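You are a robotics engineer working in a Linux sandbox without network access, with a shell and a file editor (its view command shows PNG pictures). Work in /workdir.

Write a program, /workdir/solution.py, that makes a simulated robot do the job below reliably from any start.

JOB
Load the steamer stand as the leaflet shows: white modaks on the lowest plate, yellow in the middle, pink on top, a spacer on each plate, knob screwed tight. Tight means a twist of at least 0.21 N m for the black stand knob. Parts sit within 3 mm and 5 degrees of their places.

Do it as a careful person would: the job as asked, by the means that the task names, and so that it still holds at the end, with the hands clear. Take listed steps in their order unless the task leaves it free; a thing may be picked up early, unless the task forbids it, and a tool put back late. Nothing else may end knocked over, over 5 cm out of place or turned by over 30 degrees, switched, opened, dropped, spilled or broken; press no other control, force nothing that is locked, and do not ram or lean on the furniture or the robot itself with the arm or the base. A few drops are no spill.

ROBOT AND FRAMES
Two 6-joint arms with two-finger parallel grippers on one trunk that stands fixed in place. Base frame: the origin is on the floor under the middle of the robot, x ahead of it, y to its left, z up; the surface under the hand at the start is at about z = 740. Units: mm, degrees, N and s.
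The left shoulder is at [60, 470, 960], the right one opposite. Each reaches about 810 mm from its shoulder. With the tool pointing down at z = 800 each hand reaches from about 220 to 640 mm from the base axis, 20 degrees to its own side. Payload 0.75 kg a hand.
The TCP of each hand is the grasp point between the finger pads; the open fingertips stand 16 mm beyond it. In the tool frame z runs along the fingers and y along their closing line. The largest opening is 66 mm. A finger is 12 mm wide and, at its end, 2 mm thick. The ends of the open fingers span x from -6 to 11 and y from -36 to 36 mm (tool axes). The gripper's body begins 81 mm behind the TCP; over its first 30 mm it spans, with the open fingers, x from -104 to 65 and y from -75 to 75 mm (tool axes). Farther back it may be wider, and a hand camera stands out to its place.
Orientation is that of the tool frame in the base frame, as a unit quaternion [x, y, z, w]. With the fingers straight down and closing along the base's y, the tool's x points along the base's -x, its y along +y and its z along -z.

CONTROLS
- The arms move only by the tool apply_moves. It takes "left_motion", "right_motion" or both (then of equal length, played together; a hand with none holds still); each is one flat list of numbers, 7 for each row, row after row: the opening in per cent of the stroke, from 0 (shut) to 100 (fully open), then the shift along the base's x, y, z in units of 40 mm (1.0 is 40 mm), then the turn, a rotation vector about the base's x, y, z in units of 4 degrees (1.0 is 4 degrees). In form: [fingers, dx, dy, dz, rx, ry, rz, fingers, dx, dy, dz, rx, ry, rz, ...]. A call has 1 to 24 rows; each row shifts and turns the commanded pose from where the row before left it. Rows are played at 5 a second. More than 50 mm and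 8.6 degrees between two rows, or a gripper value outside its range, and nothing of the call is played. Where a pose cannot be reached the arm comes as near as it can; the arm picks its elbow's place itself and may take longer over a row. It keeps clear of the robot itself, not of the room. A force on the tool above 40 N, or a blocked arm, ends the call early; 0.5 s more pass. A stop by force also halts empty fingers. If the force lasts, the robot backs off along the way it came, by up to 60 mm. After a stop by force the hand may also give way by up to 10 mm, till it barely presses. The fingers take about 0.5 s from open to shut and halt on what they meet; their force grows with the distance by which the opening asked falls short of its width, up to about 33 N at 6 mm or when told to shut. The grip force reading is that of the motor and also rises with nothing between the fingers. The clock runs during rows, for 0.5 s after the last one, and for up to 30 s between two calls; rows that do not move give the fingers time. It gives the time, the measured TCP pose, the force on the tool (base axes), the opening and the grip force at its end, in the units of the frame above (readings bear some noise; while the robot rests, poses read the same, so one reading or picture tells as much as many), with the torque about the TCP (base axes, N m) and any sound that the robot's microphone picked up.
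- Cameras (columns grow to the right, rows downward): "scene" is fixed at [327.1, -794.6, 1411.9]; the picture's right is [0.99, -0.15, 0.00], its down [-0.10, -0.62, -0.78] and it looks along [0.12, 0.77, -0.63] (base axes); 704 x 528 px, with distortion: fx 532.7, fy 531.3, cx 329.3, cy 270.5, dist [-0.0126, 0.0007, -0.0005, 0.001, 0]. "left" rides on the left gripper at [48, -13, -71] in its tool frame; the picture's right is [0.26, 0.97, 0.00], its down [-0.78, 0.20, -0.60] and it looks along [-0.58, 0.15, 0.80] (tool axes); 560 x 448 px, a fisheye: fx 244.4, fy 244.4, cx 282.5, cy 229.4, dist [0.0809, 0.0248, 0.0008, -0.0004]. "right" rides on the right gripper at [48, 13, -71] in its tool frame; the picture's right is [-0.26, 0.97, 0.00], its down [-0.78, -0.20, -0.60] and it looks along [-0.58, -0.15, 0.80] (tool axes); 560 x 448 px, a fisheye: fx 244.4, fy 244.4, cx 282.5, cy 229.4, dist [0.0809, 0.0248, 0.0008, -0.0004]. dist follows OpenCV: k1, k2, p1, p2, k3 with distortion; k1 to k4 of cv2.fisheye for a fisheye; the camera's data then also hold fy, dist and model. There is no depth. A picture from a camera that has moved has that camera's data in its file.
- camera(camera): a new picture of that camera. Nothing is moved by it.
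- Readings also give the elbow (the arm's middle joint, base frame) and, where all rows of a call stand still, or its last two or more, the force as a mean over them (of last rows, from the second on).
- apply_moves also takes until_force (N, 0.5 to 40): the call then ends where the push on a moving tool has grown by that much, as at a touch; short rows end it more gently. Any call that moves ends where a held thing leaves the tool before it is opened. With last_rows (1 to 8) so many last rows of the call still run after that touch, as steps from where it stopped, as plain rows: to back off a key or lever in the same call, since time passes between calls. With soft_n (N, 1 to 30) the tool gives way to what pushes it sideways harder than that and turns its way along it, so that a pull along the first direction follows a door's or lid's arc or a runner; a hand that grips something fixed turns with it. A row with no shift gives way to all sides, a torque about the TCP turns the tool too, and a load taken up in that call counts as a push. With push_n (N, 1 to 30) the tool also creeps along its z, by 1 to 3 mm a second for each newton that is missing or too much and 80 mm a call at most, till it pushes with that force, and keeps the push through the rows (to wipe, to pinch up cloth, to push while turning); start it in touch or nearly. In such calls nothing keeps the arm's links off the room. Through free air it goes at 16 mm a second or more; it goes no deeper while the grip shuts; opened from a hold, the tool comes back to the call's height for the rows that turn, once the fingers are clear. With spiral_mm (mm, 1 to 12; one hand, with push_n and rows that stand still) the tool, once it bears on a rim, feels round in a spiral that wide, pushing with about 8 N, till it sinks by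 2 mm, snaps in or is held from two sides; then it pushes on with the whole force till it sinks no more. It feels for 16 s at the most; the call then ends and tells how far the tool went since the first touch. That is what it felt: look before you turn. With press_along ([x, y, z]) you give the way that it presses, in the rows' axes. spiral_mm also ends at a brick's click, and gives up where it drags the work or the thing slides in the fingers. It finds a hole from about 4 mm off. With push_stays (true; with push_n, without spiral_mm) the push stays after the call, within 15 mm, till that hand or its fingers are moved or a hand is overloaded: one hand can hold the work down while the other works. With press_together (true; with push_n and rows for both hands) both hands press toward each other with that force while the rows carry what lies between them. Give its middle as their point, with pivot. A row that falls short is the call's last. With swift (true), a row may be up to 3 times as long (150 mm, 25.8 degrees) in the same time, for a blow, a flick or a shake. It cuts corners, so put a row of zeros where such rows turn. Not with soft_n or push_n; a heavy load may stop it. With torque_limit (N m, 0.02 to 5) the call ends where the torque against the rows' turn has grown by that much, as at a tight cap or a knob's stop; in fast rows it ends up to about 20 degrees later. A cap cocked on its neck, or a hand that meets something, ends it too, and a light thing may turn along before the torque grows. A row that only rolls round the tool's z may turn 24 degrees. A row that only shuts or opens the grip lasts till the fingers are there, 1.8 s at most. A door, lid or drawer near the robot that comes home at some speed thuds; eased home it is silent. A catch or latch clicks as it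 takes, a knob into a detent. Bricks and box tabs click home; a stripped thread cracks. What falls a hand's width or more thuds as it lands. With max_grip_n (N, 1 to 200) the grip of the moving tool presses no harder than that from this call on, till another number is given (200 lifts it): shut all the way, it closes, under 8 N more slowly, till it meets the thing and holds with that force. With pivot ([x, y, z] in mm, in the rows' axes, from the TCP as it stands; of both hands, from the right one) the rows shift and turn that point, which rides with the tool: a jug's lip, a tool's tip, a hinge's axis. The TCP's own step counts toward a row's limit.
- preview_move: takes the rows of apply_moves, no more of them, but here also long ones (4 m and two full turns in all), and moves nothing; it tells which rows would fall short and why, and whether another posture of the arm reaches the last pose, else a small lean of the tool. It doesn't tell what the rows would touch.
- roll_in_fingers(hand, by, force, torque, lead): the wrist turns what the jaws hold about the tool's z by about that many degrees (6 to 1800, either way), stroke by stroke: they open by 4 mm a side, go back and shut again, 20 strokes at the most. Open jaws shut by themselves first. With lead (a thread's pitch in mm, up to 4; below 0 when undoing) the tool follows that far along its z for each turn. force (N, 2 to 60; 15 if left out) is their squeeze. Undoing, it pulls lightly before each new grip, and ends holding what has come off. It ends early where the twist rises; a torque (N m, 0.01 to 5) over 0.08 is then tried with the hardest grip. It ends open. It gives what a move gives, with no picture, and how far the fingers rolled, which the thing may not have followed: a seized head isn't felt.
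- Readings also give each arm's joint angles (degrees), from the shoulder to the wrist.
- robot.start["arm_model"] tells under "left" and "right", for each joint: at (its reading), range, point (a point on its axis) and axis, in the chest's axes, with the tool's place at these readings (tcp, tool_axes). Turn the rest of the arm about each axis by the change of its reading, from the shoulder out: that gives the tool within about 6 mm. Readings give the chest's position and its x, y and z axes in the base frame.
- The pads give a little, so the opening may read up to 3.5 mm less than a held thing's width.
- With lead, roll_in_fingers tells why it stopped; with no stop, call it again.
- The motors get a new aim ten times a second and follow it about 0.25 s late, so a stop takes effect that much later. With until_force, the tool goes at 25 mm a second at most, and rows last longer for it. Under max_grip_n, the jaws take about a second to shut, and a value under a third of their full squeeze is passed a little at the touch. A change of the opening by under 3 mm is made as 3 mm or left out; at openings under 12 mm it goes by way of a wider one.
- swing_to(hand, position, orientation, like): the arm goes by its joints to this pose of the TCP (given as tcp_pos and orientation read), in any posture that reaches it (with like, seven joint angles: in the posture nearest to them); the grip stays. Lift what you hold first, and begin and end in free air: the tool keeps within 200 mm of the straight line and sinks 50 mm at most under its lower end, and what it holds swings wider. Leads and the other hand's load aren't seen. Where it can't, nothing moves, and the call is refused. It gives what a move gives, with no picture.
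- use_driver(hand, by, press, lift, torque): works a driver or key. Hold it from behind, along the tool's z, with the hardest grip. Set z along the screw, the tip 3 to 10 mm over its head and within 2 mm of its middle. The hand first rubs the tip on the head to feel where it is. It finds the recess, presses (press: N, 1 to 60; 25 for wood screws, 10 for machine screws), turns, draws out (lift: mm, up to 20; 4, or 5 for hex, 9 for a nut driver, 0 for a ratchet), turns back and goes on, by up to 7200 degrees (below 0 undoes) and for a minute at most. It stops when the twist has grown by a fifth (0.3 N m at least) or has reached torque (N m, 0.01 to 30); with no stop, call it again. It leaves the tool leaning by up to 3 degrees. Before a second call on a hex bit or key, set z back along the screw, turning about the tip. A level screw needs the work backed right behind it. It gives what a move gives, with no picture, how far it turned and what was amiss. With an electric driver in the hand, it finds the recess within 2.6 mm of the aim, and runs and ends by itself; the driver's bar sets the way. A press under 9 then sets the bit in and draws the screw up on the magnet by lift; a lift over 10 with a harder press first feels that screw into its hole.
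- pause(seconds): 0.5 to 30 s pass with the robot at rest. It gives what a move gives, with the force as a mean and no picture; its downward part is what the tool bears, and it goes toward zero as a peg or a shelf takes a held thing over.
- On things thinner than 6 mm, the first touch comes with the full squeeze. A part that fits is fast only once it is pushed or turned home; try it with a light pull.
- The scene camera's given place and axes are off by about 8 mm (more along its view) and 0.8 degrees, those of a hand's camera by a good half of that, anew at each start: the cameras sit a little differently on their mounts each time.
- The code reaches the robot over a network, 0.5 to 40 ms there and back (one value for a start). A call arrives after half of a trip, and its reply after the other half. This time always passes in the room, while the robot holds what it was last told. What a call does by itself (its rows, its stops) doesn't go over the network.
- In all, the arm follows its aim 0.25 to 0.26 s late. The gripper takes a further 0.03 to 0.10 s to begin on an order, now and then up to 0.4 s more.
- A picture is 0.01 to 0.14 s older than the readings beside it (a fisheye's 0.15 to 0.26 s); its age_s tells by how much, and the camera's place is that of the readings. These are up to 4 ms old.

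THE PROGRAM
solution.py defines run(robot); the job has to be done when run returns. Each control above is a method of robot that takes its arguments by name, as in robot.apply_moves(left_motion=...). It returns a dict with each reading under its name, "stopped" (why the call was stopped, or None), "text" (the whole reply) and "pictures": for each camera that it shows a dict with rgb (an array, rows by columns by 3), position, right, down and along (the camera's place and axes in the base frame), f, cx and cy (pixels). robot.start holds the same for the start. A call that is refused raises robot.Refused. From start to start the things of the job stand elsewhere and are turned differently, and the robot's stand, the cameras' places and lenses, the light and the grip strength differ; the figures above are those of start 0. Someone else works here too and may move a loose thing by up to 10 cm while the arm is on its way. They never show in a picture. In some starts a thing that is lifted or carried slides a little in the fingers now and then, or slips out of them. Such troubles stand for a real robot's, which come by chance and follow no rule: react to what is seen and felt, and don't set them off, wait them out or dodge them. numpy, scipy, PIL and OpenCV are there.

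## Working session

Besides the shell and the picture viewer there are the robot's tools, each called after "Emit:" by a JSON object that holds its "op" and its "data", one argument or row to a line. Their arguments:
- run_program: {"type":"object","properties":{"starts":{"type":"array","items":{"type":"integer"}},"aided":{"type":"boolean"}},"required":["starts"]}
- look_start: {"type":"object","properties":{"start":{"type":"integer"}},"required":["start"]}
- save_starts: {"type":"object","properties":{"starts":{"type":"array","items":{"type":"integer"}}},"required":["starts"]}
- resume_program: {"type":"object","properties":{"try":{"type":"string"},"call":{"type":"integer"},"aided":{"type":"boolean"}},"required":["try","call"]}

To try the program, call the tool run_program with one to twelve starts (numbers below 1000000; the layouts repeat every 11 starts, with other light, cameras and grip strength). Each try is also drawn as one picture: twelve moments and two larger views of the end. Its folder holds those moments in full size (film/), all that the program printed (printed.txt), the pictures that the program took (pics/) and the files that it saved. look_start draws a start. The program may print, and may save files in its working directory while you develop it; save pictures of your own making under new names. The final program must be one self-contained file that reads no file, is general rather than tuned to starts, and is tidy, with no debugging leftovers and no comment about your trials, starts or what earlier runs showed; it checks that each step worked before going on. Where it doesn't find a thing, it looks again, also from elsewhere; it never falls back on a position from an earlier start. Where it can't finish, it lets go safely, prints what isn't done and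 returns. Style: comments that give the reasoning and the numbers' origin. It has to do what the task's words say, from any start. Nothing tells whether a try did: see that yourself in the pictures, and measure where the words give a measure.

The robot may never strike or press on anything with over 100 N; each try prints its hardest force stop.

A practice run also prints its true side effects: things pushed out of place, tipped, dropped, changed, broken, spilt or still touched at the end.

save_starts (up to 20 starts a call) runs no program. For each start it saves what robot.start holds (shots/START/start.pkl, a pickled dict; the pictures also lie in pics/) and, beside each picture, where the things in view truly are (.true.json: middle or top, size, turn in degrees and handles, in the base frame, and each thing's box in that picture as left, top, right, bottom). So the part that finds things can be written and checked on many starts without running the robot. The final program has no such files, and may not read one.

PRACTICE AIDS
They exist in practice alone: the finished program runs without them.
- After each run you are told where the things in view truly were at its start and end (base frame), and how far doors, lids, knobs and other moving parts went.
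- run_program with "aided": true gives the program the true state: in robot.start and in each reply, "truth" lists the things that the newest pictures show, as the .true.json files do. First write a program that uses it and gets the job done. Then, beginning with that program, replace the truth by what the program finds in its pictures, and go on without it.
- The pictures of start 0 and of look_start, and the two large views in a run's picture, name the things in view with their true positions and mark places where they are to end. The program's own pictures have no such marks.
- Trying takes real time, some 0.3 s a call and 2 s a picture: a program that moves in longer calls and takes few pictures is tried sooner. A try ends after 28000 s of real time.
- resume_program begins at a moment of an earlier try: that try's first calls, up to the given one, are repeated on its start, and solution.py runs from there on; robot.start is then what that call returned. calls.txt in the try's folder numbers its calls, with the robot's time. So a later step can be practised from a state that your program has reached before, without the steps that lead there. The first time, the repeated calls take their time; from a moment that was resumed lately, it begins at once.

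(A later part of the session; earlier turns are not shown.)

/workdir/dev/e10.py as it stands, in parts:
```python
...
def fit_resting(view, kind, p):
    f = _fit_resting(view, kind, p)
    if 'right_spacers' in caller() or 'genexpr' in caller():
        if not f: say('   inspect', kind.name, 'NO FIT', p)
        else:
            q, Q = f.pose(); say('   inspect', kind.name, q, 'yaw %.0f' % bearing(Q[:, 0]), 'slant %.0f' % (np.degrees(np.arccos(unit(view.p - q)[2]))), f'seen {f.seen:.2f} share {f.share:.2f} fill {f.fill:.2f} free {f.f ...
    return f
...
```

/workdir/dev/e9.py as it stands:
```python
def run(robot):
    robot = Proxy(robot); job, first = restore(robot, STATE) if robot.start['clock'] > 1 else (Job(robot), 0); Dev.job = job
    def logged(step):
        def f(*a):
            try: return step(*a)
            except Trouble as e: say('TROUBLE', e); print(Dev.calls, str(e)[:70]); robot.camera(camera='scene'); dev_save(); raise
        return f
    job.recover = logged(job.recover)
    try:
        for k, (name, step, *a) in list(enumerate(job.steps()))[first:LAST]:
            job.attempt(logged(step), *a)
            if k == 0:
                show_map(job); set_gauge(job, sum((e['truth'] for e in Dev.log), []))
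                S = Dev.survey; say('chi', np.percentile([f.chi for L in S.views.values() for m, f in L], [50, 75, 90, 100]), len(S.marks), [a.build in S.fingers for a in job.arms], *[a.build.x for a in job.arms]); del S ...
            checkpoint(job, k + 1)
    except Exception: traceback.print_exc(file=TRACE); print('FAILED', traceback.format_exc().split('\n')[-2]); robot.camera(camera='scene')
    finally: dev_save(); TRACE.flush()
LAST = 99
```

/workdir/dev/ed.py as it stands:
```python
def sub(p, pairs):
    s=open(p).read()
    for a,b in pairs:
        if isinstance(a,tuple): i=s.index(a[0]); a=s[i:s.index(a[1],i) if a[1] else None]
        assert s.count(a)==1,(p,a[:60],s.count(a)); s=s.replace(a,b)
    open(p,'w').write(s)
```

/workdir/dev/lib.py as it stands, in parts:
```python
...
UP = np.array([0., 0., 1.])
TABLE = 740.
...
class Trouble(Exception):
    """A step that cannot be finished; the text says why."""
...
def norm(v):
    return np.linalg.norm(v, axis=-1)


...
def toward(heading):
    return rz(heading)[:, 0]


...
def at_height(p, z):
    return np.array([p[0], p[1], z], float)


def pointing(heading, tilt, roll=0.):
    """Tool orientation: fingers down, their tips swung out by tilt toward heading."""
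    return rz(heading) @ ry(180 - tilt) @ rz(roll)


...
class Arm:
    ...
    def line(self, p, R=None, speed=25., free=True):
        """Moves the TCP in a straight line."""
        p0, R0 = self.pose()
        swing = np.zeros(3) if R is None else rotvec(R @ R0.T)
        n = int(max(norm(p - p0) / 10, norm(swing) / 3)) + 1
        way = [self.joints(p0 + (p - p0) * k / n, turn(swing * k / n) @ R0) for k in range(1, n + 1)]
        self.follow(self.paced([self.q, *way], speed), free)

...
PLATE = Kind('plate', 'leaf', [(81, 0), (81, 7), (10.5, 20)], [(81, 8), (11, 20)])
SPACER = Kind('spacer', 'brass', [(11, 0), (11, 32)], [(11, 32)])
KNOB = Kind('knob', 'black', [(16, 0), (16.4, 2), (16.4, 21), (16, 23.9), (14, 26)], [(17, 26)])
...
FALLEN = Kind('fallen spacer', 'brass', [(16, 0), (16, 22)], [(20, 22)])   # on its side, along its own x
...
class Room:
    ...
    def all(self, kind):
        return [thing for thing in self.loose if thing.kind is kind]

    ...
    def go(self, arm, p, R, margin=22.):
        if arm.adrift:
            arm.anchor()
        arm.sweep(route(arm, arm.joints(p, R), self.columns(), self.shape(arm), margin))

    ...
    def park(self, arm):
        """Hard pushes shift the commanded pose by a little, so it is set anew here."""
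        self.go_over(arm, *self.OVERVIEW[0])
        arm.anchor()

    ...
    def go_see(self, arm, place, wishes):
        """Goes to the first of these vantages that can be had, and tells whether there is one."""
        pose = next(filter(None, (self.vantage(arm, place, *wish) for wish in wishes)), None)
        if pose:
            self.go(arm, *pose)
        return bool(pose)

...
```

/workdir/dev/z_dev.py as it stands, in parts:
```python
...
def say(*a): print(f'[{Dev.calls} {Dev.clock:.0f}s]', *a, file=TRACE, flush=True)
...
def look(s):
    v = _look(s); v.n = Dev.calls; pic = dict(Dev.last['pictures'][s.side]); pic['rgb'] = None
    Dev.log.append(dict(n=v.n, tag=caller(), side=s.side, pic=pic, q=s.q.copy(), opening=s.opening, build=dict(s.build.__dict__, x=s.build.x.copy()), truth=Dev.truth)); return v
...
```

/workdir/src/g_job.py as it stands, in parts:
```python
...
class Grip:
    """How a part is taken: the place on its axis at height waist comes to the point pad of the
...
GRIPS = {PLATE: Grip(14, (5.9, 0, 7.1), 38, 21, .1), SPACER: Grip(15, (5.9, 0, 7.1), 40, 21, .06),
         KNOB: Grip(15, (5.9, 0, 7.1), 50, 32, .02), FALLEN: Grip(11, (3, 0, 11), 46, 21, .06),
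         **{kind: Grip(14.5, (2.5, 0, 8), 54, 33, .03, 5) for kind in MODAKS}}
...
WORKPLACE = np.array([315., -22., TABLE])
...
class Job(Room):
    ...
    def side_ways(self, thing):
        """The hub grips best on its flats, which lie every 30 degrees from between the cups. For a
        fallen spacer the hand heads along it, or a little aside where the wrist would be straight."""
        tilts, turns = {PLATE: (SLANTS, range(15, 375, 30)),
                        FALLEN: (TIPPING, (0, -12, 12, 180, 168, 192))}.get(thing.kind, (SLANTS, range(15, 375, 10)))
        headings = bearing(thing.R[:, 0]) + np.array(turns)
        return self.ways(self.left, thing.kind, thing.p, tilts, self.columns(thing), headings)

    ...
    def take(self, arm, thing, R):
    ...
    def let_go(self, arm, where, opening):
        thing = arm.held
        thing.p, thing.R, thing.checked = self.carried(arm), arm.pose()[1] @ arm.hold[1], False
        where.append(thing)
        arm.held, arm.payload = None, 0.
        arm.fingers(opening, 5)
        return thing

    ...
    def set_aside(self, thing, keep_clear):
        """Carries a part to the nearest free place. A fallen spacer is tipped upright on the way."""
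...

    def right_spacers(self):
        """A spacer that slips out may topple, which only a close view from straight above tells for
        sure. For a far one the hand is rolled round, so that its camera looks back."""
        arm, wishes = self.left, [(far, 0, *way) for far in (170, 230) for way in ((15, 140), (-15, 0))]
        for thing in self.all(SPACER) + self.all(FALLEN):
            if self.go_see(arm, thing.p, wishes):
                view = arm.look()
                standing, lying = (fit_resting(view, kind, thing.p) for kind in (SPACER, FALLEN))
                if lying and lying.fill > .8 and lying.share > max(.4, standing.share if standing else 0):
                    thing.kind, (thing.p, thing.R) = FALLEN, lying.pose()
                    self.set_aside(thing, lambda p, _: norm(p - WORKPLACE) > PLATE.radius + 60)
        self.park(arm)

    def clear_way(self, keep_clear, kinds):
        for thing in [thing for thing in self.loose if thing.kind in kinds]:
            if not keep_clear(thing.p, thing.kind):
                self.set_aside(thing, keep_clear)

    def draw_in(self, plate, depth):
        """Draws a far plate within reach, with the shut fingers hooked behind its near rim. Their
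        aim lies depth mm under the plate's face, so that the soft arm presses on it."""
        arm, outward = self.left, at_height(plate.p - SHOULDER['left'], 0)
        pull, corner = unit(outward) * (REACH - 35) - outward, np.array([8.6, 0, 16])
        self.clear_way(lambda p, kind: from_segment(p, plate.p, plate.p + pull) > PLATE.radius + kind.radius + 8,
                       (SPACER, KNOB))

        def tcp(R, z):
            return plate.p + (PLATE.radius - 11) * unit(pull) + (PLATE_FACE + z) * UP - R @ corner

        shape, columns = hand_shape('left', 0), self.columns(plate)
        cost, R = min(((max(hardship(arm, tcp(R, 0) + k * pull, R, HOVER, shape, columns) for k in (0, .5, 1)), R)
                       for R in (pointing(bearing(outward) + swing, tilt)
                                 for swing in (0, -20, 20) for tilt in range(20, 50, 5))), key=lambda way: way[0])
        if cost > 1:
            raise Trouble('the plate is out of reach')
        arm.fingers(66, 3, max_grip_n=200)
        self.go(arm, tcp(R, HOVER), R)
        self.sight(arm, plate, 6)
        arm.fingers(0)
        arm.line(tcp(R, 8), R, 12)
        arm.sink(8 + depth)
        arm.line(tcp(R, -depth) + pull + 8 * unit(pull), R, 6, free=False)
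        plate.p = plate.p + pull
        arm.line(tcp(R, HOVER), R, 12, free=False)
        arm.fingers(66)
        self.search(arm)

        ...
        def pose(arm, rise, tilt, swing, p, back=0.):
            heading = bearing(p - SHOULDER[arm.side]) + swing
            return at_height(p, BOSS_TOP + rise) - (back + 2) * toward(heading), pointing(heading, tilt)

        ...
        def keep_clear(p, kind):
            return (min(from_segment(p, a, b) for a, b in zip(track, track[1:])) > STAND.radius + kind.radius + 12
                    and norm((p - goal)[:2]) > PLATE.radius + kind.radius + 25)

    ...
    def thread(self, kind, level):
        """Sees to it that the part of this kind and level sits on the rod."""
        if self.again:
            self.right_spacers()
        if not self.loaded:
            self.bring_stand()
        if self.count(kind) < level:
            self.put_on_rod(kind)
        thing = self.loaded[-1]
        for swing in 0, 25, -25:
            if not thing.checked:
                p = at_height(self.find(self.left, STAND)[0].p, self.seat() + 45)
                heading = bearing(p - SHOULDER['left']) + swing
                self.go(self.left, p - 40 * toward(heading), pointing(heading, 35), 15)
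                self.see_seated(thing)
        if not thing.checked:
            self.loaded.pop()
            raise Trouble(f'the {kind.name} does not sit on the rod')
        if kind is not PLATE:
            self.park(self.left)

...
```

Emit:
{"op": "run_program", "data": {
  "starts": [156,129,166,101],
  "aided": true
}}

```text
start 156: the program ran to its end; ended at 740 s after 324 calls; force stops 0; side effects: none; picture: runs/045_start156/film.png
truly, at the start (base frame, mm): steamer stand foot middle [448.0, -66.0, 840.0], turned 160.0 degrees; steamer plate middle [458.0, 172.0, 750.0], turned -87.0 degrees; brass spacer middle [407.0, 404.0, 756.0], turned 109.0 degrees; white modak middle [450.0, -427.0, 764.0], turned -18.0 degrees; white modak middle [455.0, -283.0, 764.0], turned -92.0 degrees; white modak middle [671.0, -290.0, 764.0], turned -119.0 degrees; white modak middle [668.0, -362.0, 764.0], turned -82.0 degrees; steamer plate middle [689.0, 114.0, 750.0], turned -75.0 degrees; brass spacer middle [520.0, 390.0, 756.0], turned -3.0 degrees; yellow modak middle [666.0, -434.0, 764.0], turned -45.0 degrees; yellow modak middle [596.0, -359.0, 764.0], turned 167.0 degrees; yellow modak middle [522.0, -429.0, 764.0], turned 93.0 degrees; yellow modak middle [599.0, -287.0, 764.0], turned 130.0 degrees; steamer plate middle [758.0, 330.0, 750.0], turned -79.0 degrees; brass spacer middle [462.0, 327.0, 756.0], turned -130.0 degrees; pink modak middle [527.0, -285.0, 764.0], turned 19.0 degrees
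truly, at the end (base frame, mm): steamer stand foot middle [448.0, -66.0, 840.0], turned 160.0 degrees; steamer plate middle [458.0, 172.0, 750.0], turned -87.0 degrees; brass spacer middle [354.0, 226.0, 756.0], turned -55.0 degrees; white modak middle [450.0, -427.0, 764.0], turned -18.0 degrees; white modak middle [455.0, -283.0, 764.0], turned -92.0 degrees; white modak middle [671.0, -290.0, 764.0], turned -119.0 degrees; white modak middle [668.0, -362.0, 764.0], turned -82.0 degrees; steamer plate middle [689.0, 114.0, 750.0], turned -75.0 degrees; brass spacer middle [520.0, 390.0, 756.0], turned -3.0 degrees; yellow modak middle [666.0, -434.0, 764.0], turned -45.0 degrees; yellow modak middle [596.0, -359.0, 764.0], turned 167.0 degrees; yellow modak middle [522.0, -429.0, 764.0], turned 93.0 degrees; yellow modak middle [599.0, -287.0, 764.0], turned 130.0 degrees; steamer plate middle [758.0, 330.0, 750.0], turned -79.0 degrees; brass spacer middle [551.0, 304.0, 756.0], turned 66.0 degrees; pink modak middle [527.0, -285.0, 764.0], turned 19.0 degrees
77 laid
117 the spacer is not where it was
157 laid
215 laid
279 laid

start 129: the program ran to its end; ended at 573 s after 248 calls; force stops 0; side effects: none; picture: runs/045_start129/film.png
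truly, at the start (base frame, mm): steamer stand foot middle [621.0, -119.0, 840.0], turned 1.0 degrees; steamer plate middle [392.0, -23.0, 750.0], turned -89.0 degrees; brass spacer middle [447.0, 168.0, 756.0], turned 138.0 degrees; white modak middle [457.0, -507.0, 764.0], turned -4.0 degrees; white modak middle [426.0, -366.0, 764.0], turned -78.0 degrees; white modak middle [637.0, -320.0, 764.0], turned -105.0 degrees; white modak middle [652.0, -390.0, 764.0], turned -68.0 degrees; steamer plate middle [647.0, 86.0, 750.0], turned -58.0 degrees; brass spacer middle [519.0, 255.0, 756.0], turned 109.0 degrees; yellow modak middle [668.0, -460.0, 764.0], turned -31.0 degrees; yellow modak middle [582.0, -406.0, 764.0], turned -179.0 degrees; yellow modak middle [527.0, -491.0, 764.0], turned 107.0 degrees; yellow modak middle [566.0, -335.0, 764.0], turned 144.0 degrees; steamer plate middle [653.0, 331.0, 750.0], turned -93.0 degrees; brass spacer middle [370.0, 227.0, 756.0], turned -160.0 degrees; pink modak middle [496.0, -351.0, 764.0], turned 33.0 degrees
truly, at the end (base frame, mm): 
66 the spacer is not where it was
105 laid
158 the spacer is not in the fingers as it should be
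204 laid

start 166: the program ran to its end; ended at 684 s after 301 calls; force stops 0; side effects: none; picture: runs/045_start166/film.png
truly, at the start (base frame, mm): steamer stand foot middle [581.0, -140.0, 840.0], turned -92.0 degrees; steamer plate middle [461.0, 67.0, 750.0], turned -101.0 degrees; brass spacer middle [468.0, 220.0, 756.0], turned 160.0 degrees; white modak middle [446.0, -463.0, 764.0], turned -15.0 degrees; white modak middle [443.0, -319.0, 764.0], turned -89.0 degrees; white modak middle [659.0, -315.0, 764.0], turned -116.0 degrees; white modak middle [660.0, -387.0, 764.0], turned -79.0 degrees; steamer plate middle [671.0, 102.0, 750.0], turned -78.0 degrees; brass spacer middle [377.0, 275.0, 756.0], turned -149.0 degrees; yellow modak middle [662.0, -459.0, 764.0], turned -42.0 degrees; yellow modak middle [588.0, -389.0, 764.0], turned 170.0 degrees; yellow modak middle [518.0, -462.0, 764.0], turned 96.0 degrees; yellow modak middle [587.0, -317.0, 764.0], turned 133.0 degrees; steamer plate middle [666.0, 368.0, 750.0], turned 107.0 degrees; brass spacer middle [519.0, 235.0, 756.0], turned 156.0 degrees; pink modak middle [515.0, -318.0, 764.0], turned 22.0 degrees
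truly, at the end (base frame, mm): steamer stand foot middle [581.0, -140.0, 840.0], turned -92.0 degrees; steamer plate middle [461.0, 67.0, 750.0], turned -101.0 degrees; white modak middle [446.0, -463.0, 764.0], turned -15.0 degrees; white modak middle [443.0, -319.0, 764.0], turned -89.0 degrees; white modak middle [659.0, -315.0, 764.0], turned -116.0 degrees; white modak middle [660.0, -387.0, 764.0], turned -79.0 degrees; steamer plate middle [671.0, 102.0, 750.0], turned -78.0 degrees; brass spacer middle [519.0, 319.0, 756.0], turned 36.0 degrees; yellow modak middle [662.0, -459.0, 764.0], turned -42.0 degrees; yellow modak middle [588.0, -389.0, 764.0], turned 170.0 degrees; yellow modak middle [518.0, -462.0, 764.0], turned 96.0 degrees; yellow modak middle [587.0, -317.0, 764.0], turned 133.0 degrees; steamer plate middle [666.0, 368.0, 750.0], turned 107.0 degrees; brass spacer middle [621.0, 499.0, 756.0], turned -159.0 degrees; pink modak middle [515.0, -318.0, 764.0], turned 22.0 degrees; pink modak middle [516.0, -390.0, 764.0], turned 59.0 degrees
77 laid
135 laid
196 laid
256 laid

start 101: the program ran to its end; ended at 916 s after 404 calls; force stops 0; side effects: none; picture: runs/045_start101/film.png
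truly, at the start (base frame, mm): steamer stand foot middle [448.0, -66.0, 840.0], turned 160.0 degrees; steamer plate middle [458.0, 172.0, 750.0], turned -87.0 degrees; brass spacer middle [407.0, 404.0, 756.0], turned 109.0 degrees; white modak middle [450.0, -427.0, 764.0], turned -18.0 degrees; white modak middle [455.0, -283.0, 764.0], turned -92.0 degrees; white modak middle [671.0, -290.0, 764.0], turned -119.0 degrees; white modak middle [668.0, -362.0, 764.0], turned -82.0 degrees; steamer plate middle [689.0, 114.0, 750.0], turned -75.0 degrees; brass spacer middle [520.0, 390.0, 756.0], turned -3.0 degrees; yellow modak middle [666.0, -434.0, 764.0], turned -45.0 degrees; yellow modak middle [596.0, -359.0, 764.0], turned 167.0 degrees; yellow modak middle [522.0, -429.0, 764.0], turned 93.0 degrees; yellow modak middle [599.0, -287.0, 764.0], turned 130.0 degrees; steamer plate middle [758.0, 330.0, 750.0], turned -79.0 degrees; brass spacer middle [462.0, 327.0, 756.0], turned -130.0 degrees; pink modak middle [527.0, -285.0, 764.0], turned 19.0 degrees
truly, at the end (base frame, mm): steamer stand foot middle [448.0, -66.0, 840.0], turned 160.0 degrees; steamer plate middle [458.0, 172.0, 750.0], turned -87.0 degrees; brass spacer middle [553.0, 463.0, 756.0], turned -60.0 degrees; white modak middle [450.0, -427.0, 764.0], turned -18.0 degrees; white modak middle [455.0, -283.0, 764.0], turned -92.0 degrees; white modak middle [671.0, -290.0, 764.0], turned -119.0 degrees; white modak middle [668.0, -362.0, 764.0], turned -82.0 degrees; steamer plate middle [689.0, 114.0, 750.0], turned -75.0 degrees; brass spacer middle [553.0, 245.0, 756.0], turned -78.0 degrees; yellow modak middle [666.0, -434.0, 764.0], turned -45.0 degrees; yellow modak middle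 [596.0, -359.0, 764.0], turned 167.0 degrees; yellow modak middle [522.0, -429.0, 764.0], turned 93.0 degrees; yellow modak middle [599.0, -287.0, 764.0], turned 130.0 degrees; steamer plate middle [758.0, 330.0, 750.0], turned -79.0 degrees; brass spacer middle [362.0, 217.0, 750.0], turned -18.0 degrees; pink modak middle [527.0, -285.0, 764.0], turned 19.0 degrees
76 laid
114 the spacer is not where it was
153 laid
214 laid
234 the fallen spacer is out of reach
255 the fallen spacer is out of reach
276 the fallen spacer is out of reach
297 the fallen spacer is out of reach
318 the fallen spacer is out of reach
339 the fallen spacer is out of reach
360 the fallen spacer is out of reach
381 the fallen spacer is out of reach
402 the fallen spacer is out of reach
FAILED <run_path>.Trouble: the fallen spacer is out of reach
```

```bash
cd /workdir; for s in 156 129 166 101; do echo == $s; grep -E "inspect fallen|LAID|TROUB|NO FIT|take left fallen|Error|set_down" runs/045_start$s/trace.txt | cut -c1-175 | head -42; done; grep -E "map " runs/045_start101/trace.txt | tail -8
```

```text
== 156
[77 204s] LAID [560. 240. 740.] heading 70 off radial -85 r 550
[77 204s] TROUBLE laid
[95 242s]    inspect fallen spacer [459.9 315.3 740.2] yaw 15 slant 20 seen 1.00 share 0.23 fill 0.45 free 0.86 | est-true [-6.6 -8.5] z 756.0 tilt 0 yaw -130.0
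[97 245s]    inspect fallen spacer [531.3 381.7 740.1] yaw 27 slant 19 seen 1.00 share 0.25 fill 0.62 free 0.85 | est-true [ 6.5 -4.8] z 756.0 tilt 0 yaw -3.0
[99 249s]    inspect fallen spacer [569.3 236.2 739.5] yaw 71 slant 17 seen 1.00 share 0.50 fill 0.96 free 0.99 | est-true [ 0.2 -0.2] z 750.0 tilt 90 yaw -20.0
[99 249s] take left fallen spacer [569.3 236.2 739.5] h-97 t50
[117 287s]    sight<set_down spacer NO FIT [558.1 239.7 740. ] | est-true [1.  0.3 0. ] tilt 0
[117 287s] TROUBLE the spacer is not where it was
[135 326s]    inspect fallen spacer [460.5 314.  740.1] yaw 26 slant 21 seen 1.00 share 0.25 fill 0.49 free 0.86 | est-true [-6.  -9.8] z 756.0 tilt 0 yaw -130.0
[137 329s]    inspect fallen spacer [550.9 230.7 740.1] yaw 9 slant 21 seen 1.00 share 0.23 fill 0.47 free 0.70 | est-true [-6.2 -8.7] z 756.0 tilt 0 yaw 131.0
[139 333s]    inspect fallen spacer [530.5 384.5 740. ] yaw 48 slant 17 seen 1.00 share 0.23 fill 0.57 free 0.90 | est-true [ 5.7 -2.1] z 756.0 tilt 0 yaw -3.0
[157 373s] LAID [560. 460. 740.] heading 240 off radial 61 r 500
[157 373s] TROUBLE laid
[176 412s]    inspect fallen spacer [550.4 229.2 740.1] yaw 26 slant 21 seen 1.00 share 0.23 fill 0.46 free 0.63 | est-true [ -6.7 -10.2] z 756.0 tilt 0 yaw 131.0
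[178 416s]    inspect fallen spacer [531.5 382.  740. ] yaw 30 slant 19 seen 1.00 share 0.23 fill 0.61 free 0.85 | est-true [ 6.7 -4.6] z 756.0 tilt 0 yaw -3.0
[180 419s]    inspect fallen spacer [558.6 464.3 739.8] yaw 62 slant 17 seen 1.00 share 0.64 fill 0.97 free 1.00 | est-true [ 1.5 -0.1] z 750.0 tilt 90 yaw 153.0
[180 419s] take left fallen spacer [558.6 464.3 739.8] h74 t40
[197 457s]    sight<set_down spacer [557.7 458.3 739.4] lean 0.4 d [ 1.2 -0.4 -0.6  0.3 -0.2 -0.4] seen 1.00 share 0.77 fill 0.99 | est-true [ 2.6 -0.1 -0.6] tilt 180
[215 497s] LAID [360. 220. 740.] heading 120 off radial -20 r 391
[215 497s] TROUBLE laid
[234 537s]    inspect fallen spacer [556.9 458.9 740. ] yaw 91 slant 16 seen 1.00 share 0.22 fill 0.56 free 0.99 | est-true [1.8 0.5] z 756.0 tilt 180 yaw 23.0
[236 541s]    inspect fallen spacer [359.6 219.1 739.8] yaw 120 slant 17 seen 1.00 share 0.64 fill 0.90 free 1.00 | est-true [0.6 0.8] z 750.0 tilt 90 yaw -150.0
[236 541s] take left fallen spacer [359.6 219.1 739.8] h120 t40
[256 588s]    sight<set_down spacer [358.5 223.4 739.9] lean 0.8 d [ 0.3 -0.1 -0.1 -0.3 -0.   1.1] seen 1.00 share 0.66 fill 0.99 | est-true [ 0.4  0.1 -0.1] tilt 0
[262 605s]    inspect fallen spacer [528.9 386.1 740. ] yaw 62 slant 17 seen 1.00 share 0.27 fill 0.56 free 0.99 | est-true [ 4.1 -0.5] z 756.0 tilt 0 yaw -3.0
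[279 644s] LAID [560. 300. 740.] heading 100 off radial -61 r 528
[279 644s] TROUBLE laid
[298 684s]    inspect spacer NO FIT [358.7 223.2 740. ]
[298 684s]    inspect fallen spacer [361.4 228.8 740. ] yaw 78 slant 16 seen 1.00 share 0.16 fill 0.15 free 0.73 | est-true [3.4 5.5] z 756.0 tilt 0 yaw -55.0
[300 688s]    inspect fallen spacer [530.8 383.7 740. ] yaw 40 slant 18 seen 1.00 share 0.25 fill 0.60 free 0.88 | est-true [ 6.  -2.9] z 756.0 tilt 0 yaw -3.0
[302 692s]    inspect fallen spacer [558.6 299.3 739.6] yaw 98 slant 17 seen 1.00 share 0.66 fill 0.95 free 0.99 | est-true [ 0.2 -0.1] z 750.0 tilt 90 yaw -171.0
[302 692s] take left fallen spacer [558.6 299.3 739.6] h98 t40
[320 732s]    sight<set_down spacer [557.  300.5 739.2] lean 0.2 d [-1.5 -0.4 -0.8 -0.2 -0.1  0.2] seen 1.00 share 0.69 fill 0.99 | est-true [ 1.6  0.1 -0.8] tilt 180
== 129
[66 181s]    sight<take spacer NO FIT [368.1 218.9 740. ] | est-true [-35.7 -70.2   0. ] tilt 0
[66 181s] TROUBLE the spacer is not where it was
[84 220s]    inspect fallen spacer [432.2 156.1 740. ] yaw 166 slant 20 seen 1.00 share 0.19 fill 0.34 free 0.15 | est-true [-12.8  -5.4] z 756.0 tilt 0 yaw 138.0
[86 223s]    inspect fallen spacer [404.3 276.1 740. ] yaw 103 slant 20 seen 1.00 share 0.27 fill 0.36 free 0.22 | est-true [  0.5 -13. ] z 756.0 tilt 0 yaw -160.0
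[88 227s]    inspect fallen spacer [511.2 238.2 740.1] yaw 19 slant 20 seen 1.00 share 0.27 fill 0.41 free 0.26 | est-true [-7.  -9.3] z 756.0 tilt 0 yaw 109.0
[105 267s] LAID [400. 180. 740.] heading 120 off radial -20 r 447
[105 267s] TROUBLE laid
[124 308s]    inspect fallen spacer [412.6 285.4 740. ] yaw 14 slant 18 seen 1.00 share 0.17 fill 0.34 free 0.55 | est-true [ 8.8 -3.7] z 756.0 tilt 0 yaw -160.0
[126 311s]    inspect fallen spacer [526.5 244.6 740. ] yaw 16 slant 17 seen 1.00 share 0.20 fill 0.40 free 0.34 | est-true [ 8.3 -2.9] z 756.0 tilt 0 yaw 109.0
[128 314s]    inspect fallen spacer [402.6 174.6 739.5] yaw 121 slant 17 seen 1.00 share 0.89 fill 0.89 free 0.94 | est-true [-0.6 -0.5] z 750.0 tilt 90 yaw -148.0
[128 314s] take left fallen spacer [402.6 174.6 739.5] h-71 t40
[145 349s]    sight<set_down spacer [398.6 180.6 739.6] lean 0.2 d [-0.9 -0.8 -0.4 -0.1 -0.  -1. ] seen 1.00 share 0.77 fill 0.96 
[158 373s]    check_hold<take spacer NO FIT [404.6 287.2 788.2] 
[158 373s] TROUBLE the spacer is not in the fingers as it should be
[167 391s]    sight<set_down spacer [413.4 279.6 740.3] lean 2.9 d [-0.1 -0.2  1.5  0.3 -0.   3.7] seen 1.00 share 0.86 fill 0.91 
[182 425s]    inspect fallen spacer [405.5 268.9 740. ] yaw 33 slant 20 seen 1.00 share 0.20 fill 0.32 free 0.36 
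[184 429s]    inspect fallen spacer [406. 176. 740.] yaw -1 slant 17 seen 1.00 share 0.17 fill 0.24 free 0.38 
[186 432s]    inspect fallen spacer [515.4 232.1 740.1] yaw 80 slant 22 seen 0.84 share 0.22 fill 0.39 free 0.28 
[204 474s] LAID [380. 140. 740.] heading 70 off radial -64 r 460
[204 474s] TROUBLE laid
[222 512s]    inspect fallen spacer [383.3 139.1 739.5] yaw 70 slant 17 seen 1.00 share 0.72 fill 0.93 free 0.83 
[222 512s] take left fallen spacer [383.3 139.1 739.5] h-110 t40
[238 546s]    sight<set_down spacer [379.9 141.6 739.3] lean 0.4 d [-0.  -0.1 -0.7 -0.3 -0.4 -0.7] seen 1.00 share 0.78 fill 0.98 
[243 560s]    inspect fallen spacer [392.1 167.4 740. ] yaw 111 slant 22 seen 0.89 share 0.21 fill 0.30 free 0.46 
[245 564s]    inspect fallen spacer [509.7 237.  740.2] yaw 32 slant 21 seen 1.00 share 0.25 fill 0.36 free 0.42 
== 166
[77 208s] LAID [320. 280. 740.] heading 260 off radial -64 r 322
[77 208s] TROUBLE laid
[95 246s]    inspect fallen spacer [376.6 264.  739.9] yaw 120 slant 20 seen 1.00 share 0.20 fill 0.49 free 0.77 | est-true [  2.  -12.8] z 756.0 tilt 0 yaw -149.0
[97 250s]    inspect fallen spacer [512.  237.1 740. ] yaw 116 slant 17 seen 1.00 share 0.30 fill 0.57 free 0.86 | est-true [-4.8 -0.2] z 756.0 tilt 0 yaw 156.0
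[99 254s]    inspect fallen spacer [316.7 281.9 739.6] yaw 80 slant 17 seen 1.00 share 0.67 fill 0.99 free 0.97 | est-true [ 1.1 -0.7] z 750.0 tilt 90 yaw -10.0
[99 254s] take left fallen spacer [316.7 281.9 739.6] h-100 t40
[116 287s]    sight<set_down spacer [296.5 281.1 739.5] lean 0.8 d [-0.1  0.7 -0.5 -0.3 -0.7  2.1] seen 1.00 share 0.84 fill 1.00 | est-true [ 1.9 -0.4 -0.5] tilt 0
[135 327s] LAID [520. 320. 740.] heading 190 off radial 28 r 484
[135 327s] TROUBLE laid
[153 364s]    inspect fallen spacer [292.4 278.6 740. ] yaw 24 slant 6 seen 1.00 share 0.23 fill 0.48 free 0.98 | est-true [-2.1 -3. ] z 756.0 tilt 0 yaw 40.0
[156 371s]    inspect fallen spacer [518.6 320.7 739.5] yaw 10 slant 14 seen 1.00 share 0.89 fill 1.00 free 1.00 | est-true [ 1.2 -0.7] z 750.0 tilt 90 yaw 100.0
[156 371s] take left fallen spacer [518.6 320.7 739.5] h22 t50
[173 408s]    sight<set_down spacer [517.4 320.4 739.8] lean 0.9 d [-1.2 -0.6 -0.2  0.5 -0.1  0.4] seen 1.00 share 0.67 fill 0.67 | est-true [ 1.  -0.9 -0.2] tilt 0
[178 422s]    inspect fallen spacer [509.4 227.8 740.1] yaw 19 slant 21 seen 1.00 share 0.30 fill 0.51 free 0.81 | est-true [-7.3 -9.5] z 756.0 tilt 0 yaw 156.0
[196 464s] LAID [380. 460. 740.] heading 20 off radial 22 r 320
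[196 464s] TROUBLE laid
[214 500s]    inspect fallen spacer [378.5 462.5 739.6] yaw 20 slant 17 seen 1.00 share 0.86 fill 1.00 free 0.99 | est-true [ 1.5 -0.4] z 750.0 tilt 90 yaw 110.0
[214 500s] take left fallen spacer [378.5 462.5 739.6] h8 t40
[231 535s]    sight<set_down spacer [376.3 458.  739.3] lean 0.7 d [-0.1  0.2 -0.7 -0.1 -0.5  0.2] seen 1.00 share 0.81 fill 0.99 | est-true [ 2.3  0.2 -0.7] tilt 0
[237 550s]    inspect fallen spacer [509.  227.3 740.1] yaw 20 slant 21 seen 1.00 share 0.27 fill 0.53 free 0.80 | est-true [ -7.7 -10. ] z 756.0 tilt 0 yaw 156.0
[239 553s]    inspect fallen spacer [516.  322.9 740.1] yaw 96 slant 16 seen 1.00 share 0.30 fill 0.56 free 0.99 | est-true [-0.4  1.6] z 756.0 tilt 0 yaw 36.0
[256 593s] LAID [620. 500. 740.] heading 110 off radial -73 r 561
[256 593s] TROUBLE laid
[275 632s]    inspect fallen spacer [382.6 455.2 740.1] yaw 42 slant 18 seen 1.00 share 0.30 fill 0.61 free 0.83 | est-true [ 8.7 -2.6] z 756.0 tilt 0 yaw 62.0
[277 636s]    inspect fallen spacer [517.2 323.4 740. ] yaw 76 slant 16 seen 1.00 share 0.28 fill 0.57 free 0.99 | est-true [0.8 2.1] z 756.0 tilt 0 yaw 36.0
[279 640s]    inspect fallen spacer [618.8 497.9 739.8] yaw 110 slant 17 seen 1.00 share 0.86 fill 0.97 free 0.99 | est-true [1.  0.2] z 750.0 tilt 90 yaw -160.0
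[279 640s] take left fallen spacer [618.8 497.9 739.8] h-58 t50
[297 676s]    sight<set_down spacer [618.7 500.7 739.8] lean 0.3 d [-0.6 -0.1 -0.2  0.1 -0.1 -0.2] seen 1.00 share 0.61 fill 0.68 | est-true [ 0.9 -1.  -0.2] tilt 0
== 101
[76 204s] LAID [560. 240. 740.] heading 110 off radial -45 r 550
[76 204s] TROUBLE laid
[95 244s]    inspect fallen spacer [407.6 391.2 740.1] yaw 29 slant 21 seen 1.00 share 0.33 fill 0.49 free 0.85 | est-true [ -5.3 -11.1] z 756.0 tilt 0 yaw 109.0
[97 248s]    inspect fallen spacer [557.6 240.3 739.8] yaw 108 slant 17 seen 1.00 share 0.84 fill 0.89 free 0.98 | est-true [-0.3 -0.1] z 750.0 tilt 90 yaw -162.0
[97 248s] take left fallen spacer [557.6 240.3 739.8] h-84 t50
[114 284s]    sight<set_down spacer NO FIT [557.9 240.3 740. ] | est-true [ 0.1 -2.   0. ] tilt 0
[114 284s] TROUBLE the spacer is not where it was
[132 323s]    inspect fallen spacer [408.4 391.8 740. ] yaw 31 slant 20 seen 1.00 share 0.27 fill 0.53 free 0.87 | est-true [ -4.5 -10.6] z 756.0 tilt 0 yaw 109.0
[134 326s]    inspect fallen spacer [460.7 315.9 740.1] yaw 12 slant 21 seen 1.00 share 0.25 fill 0.49 free 0.84 | est-true [-6.7 -9. ] z 756.0 tilt 0 yaw -130.0
[136 330s]    inspect fallen spacer [549.9 235.3 740.1] yaw 171 slant 20 seen 1.00 share 0.25 fill 0.46 free 0.74 | est-true [-7.9 -7.1] z 756.0 tilt 0 yaw -78.0
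[153 369s] LAID [560. 460. 740.] heading 220 off radial 41 r 500
[153 369s] TROUBLE laid
[172 409s]    inspect fallen spacer [556.5 465.2 739.5] yaw 40 slant 17 seen 1.00 share 0.62 fill 0.99 free 1.00 | est-true [-0.8 -0.2] z 750.0 tilt 90 yaw 130.0
[172 409s] take left fallen spacer [556.5 465.2 739.5] h40 t50
[189 447s]    sight<set_down spacer [558.7 459.8 739.8] lean 0.2 d [-0.4 -0.  -0.2 -0.  -0.1  0.3] seen 1.00 share 0.58 fill 0.64 | est-true [-0.6 -0.5 -0.2] tilt 0
[194 460s]    inspect fallen spacer [460.3 312.1 740.1] yaw 41 slant 21 seen 1.00 share 0.25 fill 0.43 free 0.82 | est-true [ -7.1 -12.8] z 756.0 tilt 0 yaw -130.0
[196 463s]    inspect fallen spacer [550.5 235.  740.1] yaw 171 slant 20 seen 1.00 share 0.27 fill 0.46 free 0.74 | est-true [-7.3 -7.3] z 756.0 tilt 0 yaw -78.0
[214 505s] LAID [360. 220. 740.] heading 70 off radial -70 r 391
[214 505s] TROUBLE laid
[232 542s]    inspect fallen spacer [558.5 461.2 739.9] yaw 96 slant 16 seen 1.00 share 0.28 fill 0.56 free 1.00 | est-true [-0.9  0.9] z 756.0 tilt 0 yaw -60.0
[234 547s]    inspect fallen spacer [367.4 215.2 739.6] yaw 72 slant 17 seen 1.00 share 0.75 fill 0.95 free 0.99 | est-true [ 0.7 -0.4] z 750.0 tilt 90 yaw -18.0
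[234 547s] TROUBLE the fallen spacer is out of reach
[253 588s]    inspect fallen spacer [558.5 461.8 740. ] yaw 94 slant 16 seen 1.00 share 0.25 fill 0.51 free 1.00 | est-true [-0.8  1.5] z 756.0 tilt 0 yaw -60.0
[255 593s]    inspect fallen spacer [367.8 214.8 739.6] yaw 72 slant 17 seen 1.00 share 0.69 fill 0.95 free 0.98 | est-true [ 1.1 -0.8] z 750.0 tilt 90 yaw -18.0
[255 593s] TROUBLE the fallen spacer is out of reach
[274 634s]    inspect fallen spacer [558.3 461.7 740. ] yaw 100 slant 17 seen 1.00 share 0.27 fill 0.53 free 1.00 | est-true [-1.   1.4] z 756.0 tilt 0 yaw -60.0
[276 639s]    inspect fallen spacer [367.5 215.1 739.5] yaw 71 slant 17 seen 1.00 share 0.69 fill 0.95 free 0.98 | est-true [ 0.8 -0.5] z 750.0 tilt 90 yaw -18.0
[276 639s] TROUBLE the fallen spacer is out of reach
[295 680s]    inspect fallen spacer [565.1 454.8 740. ] yaw 21 slant 19 seen 1.00 share 0.28 fill 0.61 free 0.84 | est-true [ 5.7 -5.5] z 756.0 tilt 0 yaw -60.0
[297 685s]    inspect fallen spacer [367.6 214.8 739.5] yaw 72 slant 17 seen 1.00 share 0.77 fill 0.95 free 0.99 | est-true [ 1.  -0.8] z 750.0 tilt 90 yaw -18.0
[297 685s] TROUBLE the fallen spacer is out of reach
[316 727s]    inspect fallen spacer [563.7 459.2 740. ] yaw 58 slant 18 seen 1.00 share 0.27 fill 0.59 free 0.88 | est-true [ 4.4 -1.2] z 756.0 tilt 0 yaw -60.0
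[318 731s]    inspect fallen spacer [367.6 214.9 739.6] yaw 71 slant 17 seen 1.00 share 0.62 fill 0.95 free 0.98 | est-true [ 0.9 -0.8] z 750.0 tilt 90 yaw -18.0
[318 731s] TROUBLE the fallen spacer is out of reach
[337 773s]    inspect fallen spacer [564.4 459.3 740.1] yaw 55 slant 18 seen 1.00 share 0.28 fill 0.57 free 0.87 | est-true [ 5.  -1.1] z 756.0 tilt 0 yaw -60.0
[339 778s]    inspect fallen spacer [367.5 215.1 739.6] yaw 72 slant 16 seen 1.00 share 0.59 fill 0.95 free 0.99 | est-true [ 0.9 -0.5] z 750.0 tilt 90 yaw -18.0
[339 778s] TROUBLE the fallen spacer is out of reach
[358 819s]    inspect fallen spacer [564.8 457.5 740.1] yaw 43 slant 18 seen 1.00 share 0.25 fill 0.59 free 0.86 | est-true [ 5.5 -2.8] z 756.0 tilt 0 yaw -60.0
[360 823s]    inspect fallen spacer [367.5 215.2 739.6] yaw 72 slant 17 seen 1.00 share 0.72 fill 0.95 free 0.99 | est-true [ 0.8 -0.4] z 750.0 tilt 90 yaw -18.0
[360 823s] TROUBLE the fallen spacer is out of reach
[379 865s]    inspect fallen spacer [565.3 456.1 740. ] yaw 26 slant 18 seen 1.00 share 0.28 fill 0.56 free 0.85 | est-true [ 6.  -4.3] z 756.0 tilt 0 yaw -60.0
[381 869s]    inspect fallen spacer [367.5 215.3 739.7] yaw 71 slant 17 seen 1.00 share 0.64 fill 0.95 free 0.99 | est-true [ 0.9 -0.4] z 750.0 tilt 90 yaw -18.0
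[397 904s] map plate 3 [693. 110.] [763. 326.] [462. 170.]
[397 904s] map stand 1 [451. -69.]
[397 904s] map spacer 3 [558. 460.] [368. 215.] [558. 242.]
[397 904s] map knob 1 [345. 331.]
[397 904s] map white modak 4 [ 449. -427.] [ 670. -365.] [ 455. -282.] [ 671. -291.]
[397 904s] map yellow modak 4 [ 522. -431.] [ 666. -436.] [ 599. -288.] [ 596. -359.]
[397 904s] map pink modak 4 [ 593. -433.] [ 524. -356.] [ 453. -354.] [ 527. -285.]
[397 904s] map fallen spacer 0
```

```bash
cd /workdir; cat > /tmp/p3.py <<'E'
import sys; sys.path.insert(0,'dev')
from ed import sub
sub('src/g_job.py', [
("FALLEN: Grip(11, (3, 0, 11), 46, 21, .06)", "FALLEN: Grip(11, (3, 0, 11), 40, 21, .06)"),
(("    def right_spacers(self):", "    def draw_in("), '''    def clear_way(self, keep_clear, kinds):
        for thing in [thing for thing in self.loose if thing.kind in kinds]:
            if not keep_clear(thing.p, thing.kind):
                self.set_aside(thing, keep_clear)

    def see_fallen(self, thing):
        """Whether a spacer lies on its side, which only a close view from straight above tells for
        sure. For a far one the hand is rolled round, so that its camera looks back."""
        wishes = [(far, 0, tilt, roll) for far in (170, 230) for tilt, roll in ((15, 140), (-15, 0))]
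        if not self.go_see(self.left, thing.p, wishes):
            return False
        view = self.left.look()
        standing, lying = (fit_resting(view, kind, thing.p) for kind in (SPACER, FALLEN))
        if not lying or lying.fill < .8 or lying.share < max(.4, standing.share if standing else 0):
            return False
        thing.kind, (thing.p, thing.R) = FALLEN, lying.pose()
        return True

    def right_spacers(self):
        """Stands up spacers that have slipped out and toppled. The knob makes way for that; one that
        has rolled against a plate waits till the plate is on the rod."""
        def off_stand(p, kind):
            return norm(p - WORKPLACE) > PLATE.radius + kind.radius + 50

        for thing in filter(self.see_fallen, self.all(SPACER) + self.all(FALLEN)):
            if not self.side_ways(thing):
                self.clear_way(lambda p, kind: off_stand(p, kind) and norm(p - thing.p) > 140, [KNOB])
            if self.side_ways(thing):
                self.set_aside(thing, off_stand)
        self.park(self.left)

'''),
("        if self.again:\n            self.right_spacers()", "        if self.again or self.all(FALLEN):\n            self.right_spacers()"),
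])
E
python3 /tmp/p3.py; cat > dev/e11.py <<'E'
def lay(job, thing):
    arm = job.left; ups = job.side_ways(thing); _, h, t = ups[0]
    plate = min(job.all(PLATE), key=lambda t: norm(t.p - [460, 170, TABLE]))
    if norm(plate.p - [460, 170, TABLE]) > 15: return False
    p, heading = plate.p + 99 * toward(158), 68; R = pointing(heading, t - 90)
    job.take(arm, thing, pointing(h, t))
    tcp = at_height(p, TABLE + 21) - R @ (arm.hold[0] + arm.hold[1] @ SPACER.middle)
    job.go(arm, tcp + 48 * UP, R, 15); arm.line(tcp, R, 12); job.let_go(arm, [], 30); arm.line(tcp + 48 * UP, R)
    say('LAID', p); return True
def cycle(job):
    if job.again: return job.right_spacers()
    if lay(job, job.all(SPACER)[0]): raise Trouble('laid')
CYCLES = 1
LAST = 99
E
./build.sh dev/z_dev.py dev/e9.py dev/e10.py dev/e11.py; grep -c "def clear_way" src/g_job.py
```

```text
1
```

Emit:
{"op": "run_program", "data": {
  "starts": [101,300],
  "aided": true
}}

```text
start 101: the program ran to its end; ended at 1748 s after 855 calls; force stops 0; side effects: none; picture: runs/046_start101/film.png
truly, at the start (base frame, mm): steamer stand foot middle [448.0, -66.0, 840.0], turned 160.0 degrees; steamer plate middle [458.0, 172.0, 750.0], turned -87.0 degrees; brass spacer middle [407.0, 404.0, 756.0], turned 109.0 degrees; white modak middle [450.0, -427.0, 764.0], turned -18.0 degrees; white modak middle [455.0, -283.0, 764.0], turned -92.0 degrees; white modak middle [671.0, -290.0, 764.0], turned -119.0 degrees; white modak middle [668.0, -362.0, 764.0], turned -82.0 degrees; steamer plate middle [689.0, 114.0, 750.0], turned -75.0 degrees; brass spacer middle [520.0, 390.0, 756.0], turned -3.0 degrees; yellow modak middle [666.0, -434.0, 764.0], turned -45.0 degrees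; yellow modak middle [596.0, -359.0, 764.0], turned 167.0 degrees; yellow modak middle [522.0, -429.0, 764.0], turned 93.0 degrees; yellow modak middle [599.0, -287.0, 764.0], turned 130.0 degrees; steamer plate middle [758.0, 330.0, 750.0], turned -79.0 degrees; brass spacer middle [462.0, 327.0, 756.0], turned -130.0 degrees; pink modak middle [527.0, -285.0, 764.0], turned 19.0 degrees
truly, at the end (base frame, mm): steamer stand foot middle [311.0, -21.0, 840.0], turned 152.0 degrees; steamer plate middle [311.0, -22.0, 780.0], turned 150.0 degrees; brass spacer middle [311.0, -22.0, 910.0], turned 125.0 degrees; white modak middle [262.0, -35.0, 794.0], turned 159.0 degrees; white modak middle [325.0, -71.0, 794.0], turned -7.0 degrees; steamer plate middle [311.0, -22.0, 884.0], turned -121.0 degrees; yellow modak middle [265.0, -39.0, 846.0], turned 46.0 degrees; yellow modak middle [329.0, -69.0, 846.0], turned 3.0 degrees; steamer plate middle [311.0, -22.0, 832.0], turned 154.0 degrees; pink modak middle [299.0, 25.0, 897.0], turned -94.0 degrees; pink modak middle [324.0, -71.0, 897.0], turned 146.0 degrees; pink modak middle [360.0, -10.0, 897.0], turned 92.0 degrees; pink modak middle [263.0, -36.0, 897.0], turned -51.0 degrees; black stand knob middle [311.0, -21.0, 939.0], turned -99.0 degrees; steel tray with a banana leaf middle [561.0, -358.0, 744.0], turned -92.0 degrees
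79 laid

start 300: the program ran to its end; ended at 1907 s after 935 calls; force stops 0; side effects: none; picture: runs/046_start300/film.png
truly, at the start (base frame, mm): steamer stand foot middle [594.0, -87.0, 840.0], turned 85.0 degrees; steamer plate middle [431.0, 99.0, 750.0], turned -84.0 degrees; brass spacer middle [272.0, 172.0, 756.0], turned -163.0 degrees; white modak middle [470.0, -439.0, 764.0], turned 2.0 degrees; white modak middle [425.0, -303.0, 764.0], turned -72.0 degrees; white modak middle [631.0, -236.0, 764.0], turned -99.0 degrees; white modak middle [653.0, -304.0, 764.0], turned -62.0 degrees; steamer plate middle [689.0, 116.0, 750.0], turned -86.0 degrees; brass spacer middle [412.0, 291.0, 756.0], turned -117.0 degrees; yellow modak middle [675.0, -372.0, 764.0], turned -25.0 degrees; yellow modak middle [585.0, -326.0, 764.0], turned -173.0 degrees; yellow modak middle [538.0, -417.0, 764.0], turned 113.0 degrees; yellow modak middle [562.0, -258.0, 764.0], turned 150.0 degrees; steamer plate middle [626.0, 376.0, 750.0], turned -86.0 degrees; brass spacer middle [509.0, 327.0, 756.0], turned -164.0 degrees; pink modak middle [494.0, -280.0, 764.0], turned 39.0 degrees
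truly, at the end (base frame, mm): steamer stand foot middle [304.0, -26.0, 840.0], turned 109.0 degrees; steamer plate middle [305.0, -26.0, 780.0], turned -11.0 degrees; white modak middle [263.0, -54.0, 794.0], turned -169.0 degrees; white modak middle [278.0, 16.0, 794.0], turned -27.0 degrees; white modak middle [334.0, -66.0, 794.0], turned 72.0 degrees; white modak middle [347.0, 1.0, 794.0], turned 74.0 degrees; steamer plate middle [304.0, -26.0, 884.0], turned 158.0 degrees; yellow modak middle [294.0, 22.0, 846.0], turned -62.0 degrees; yellow modak middle [312.0, -77.0, 846.0], turned -120.0 degrees; yellow modak middle [255.0, -35.0, 846.0], turned -91.0 degrees; yellow modak middle [354.0, -20.0, 846.0], turned -68.0 degrees; steamer plate middle [304.0, -26.0, 832.0], turned -125.0 degrees; brass spacer middle [304.0, -26.0, 910.0], turned 164.0 degrees; pink modak middle [351.0, -6.0, 897.0], turned -143.0 degrees; pink modak middle [323.0, -72.0, 897.0], turned 165.0 degrees; pink modak middle [258.0, -46.0, 897.0], turned 122.0 degrees
108 the plate is not where it was
353 the plate is not in the fingers as it should be
```

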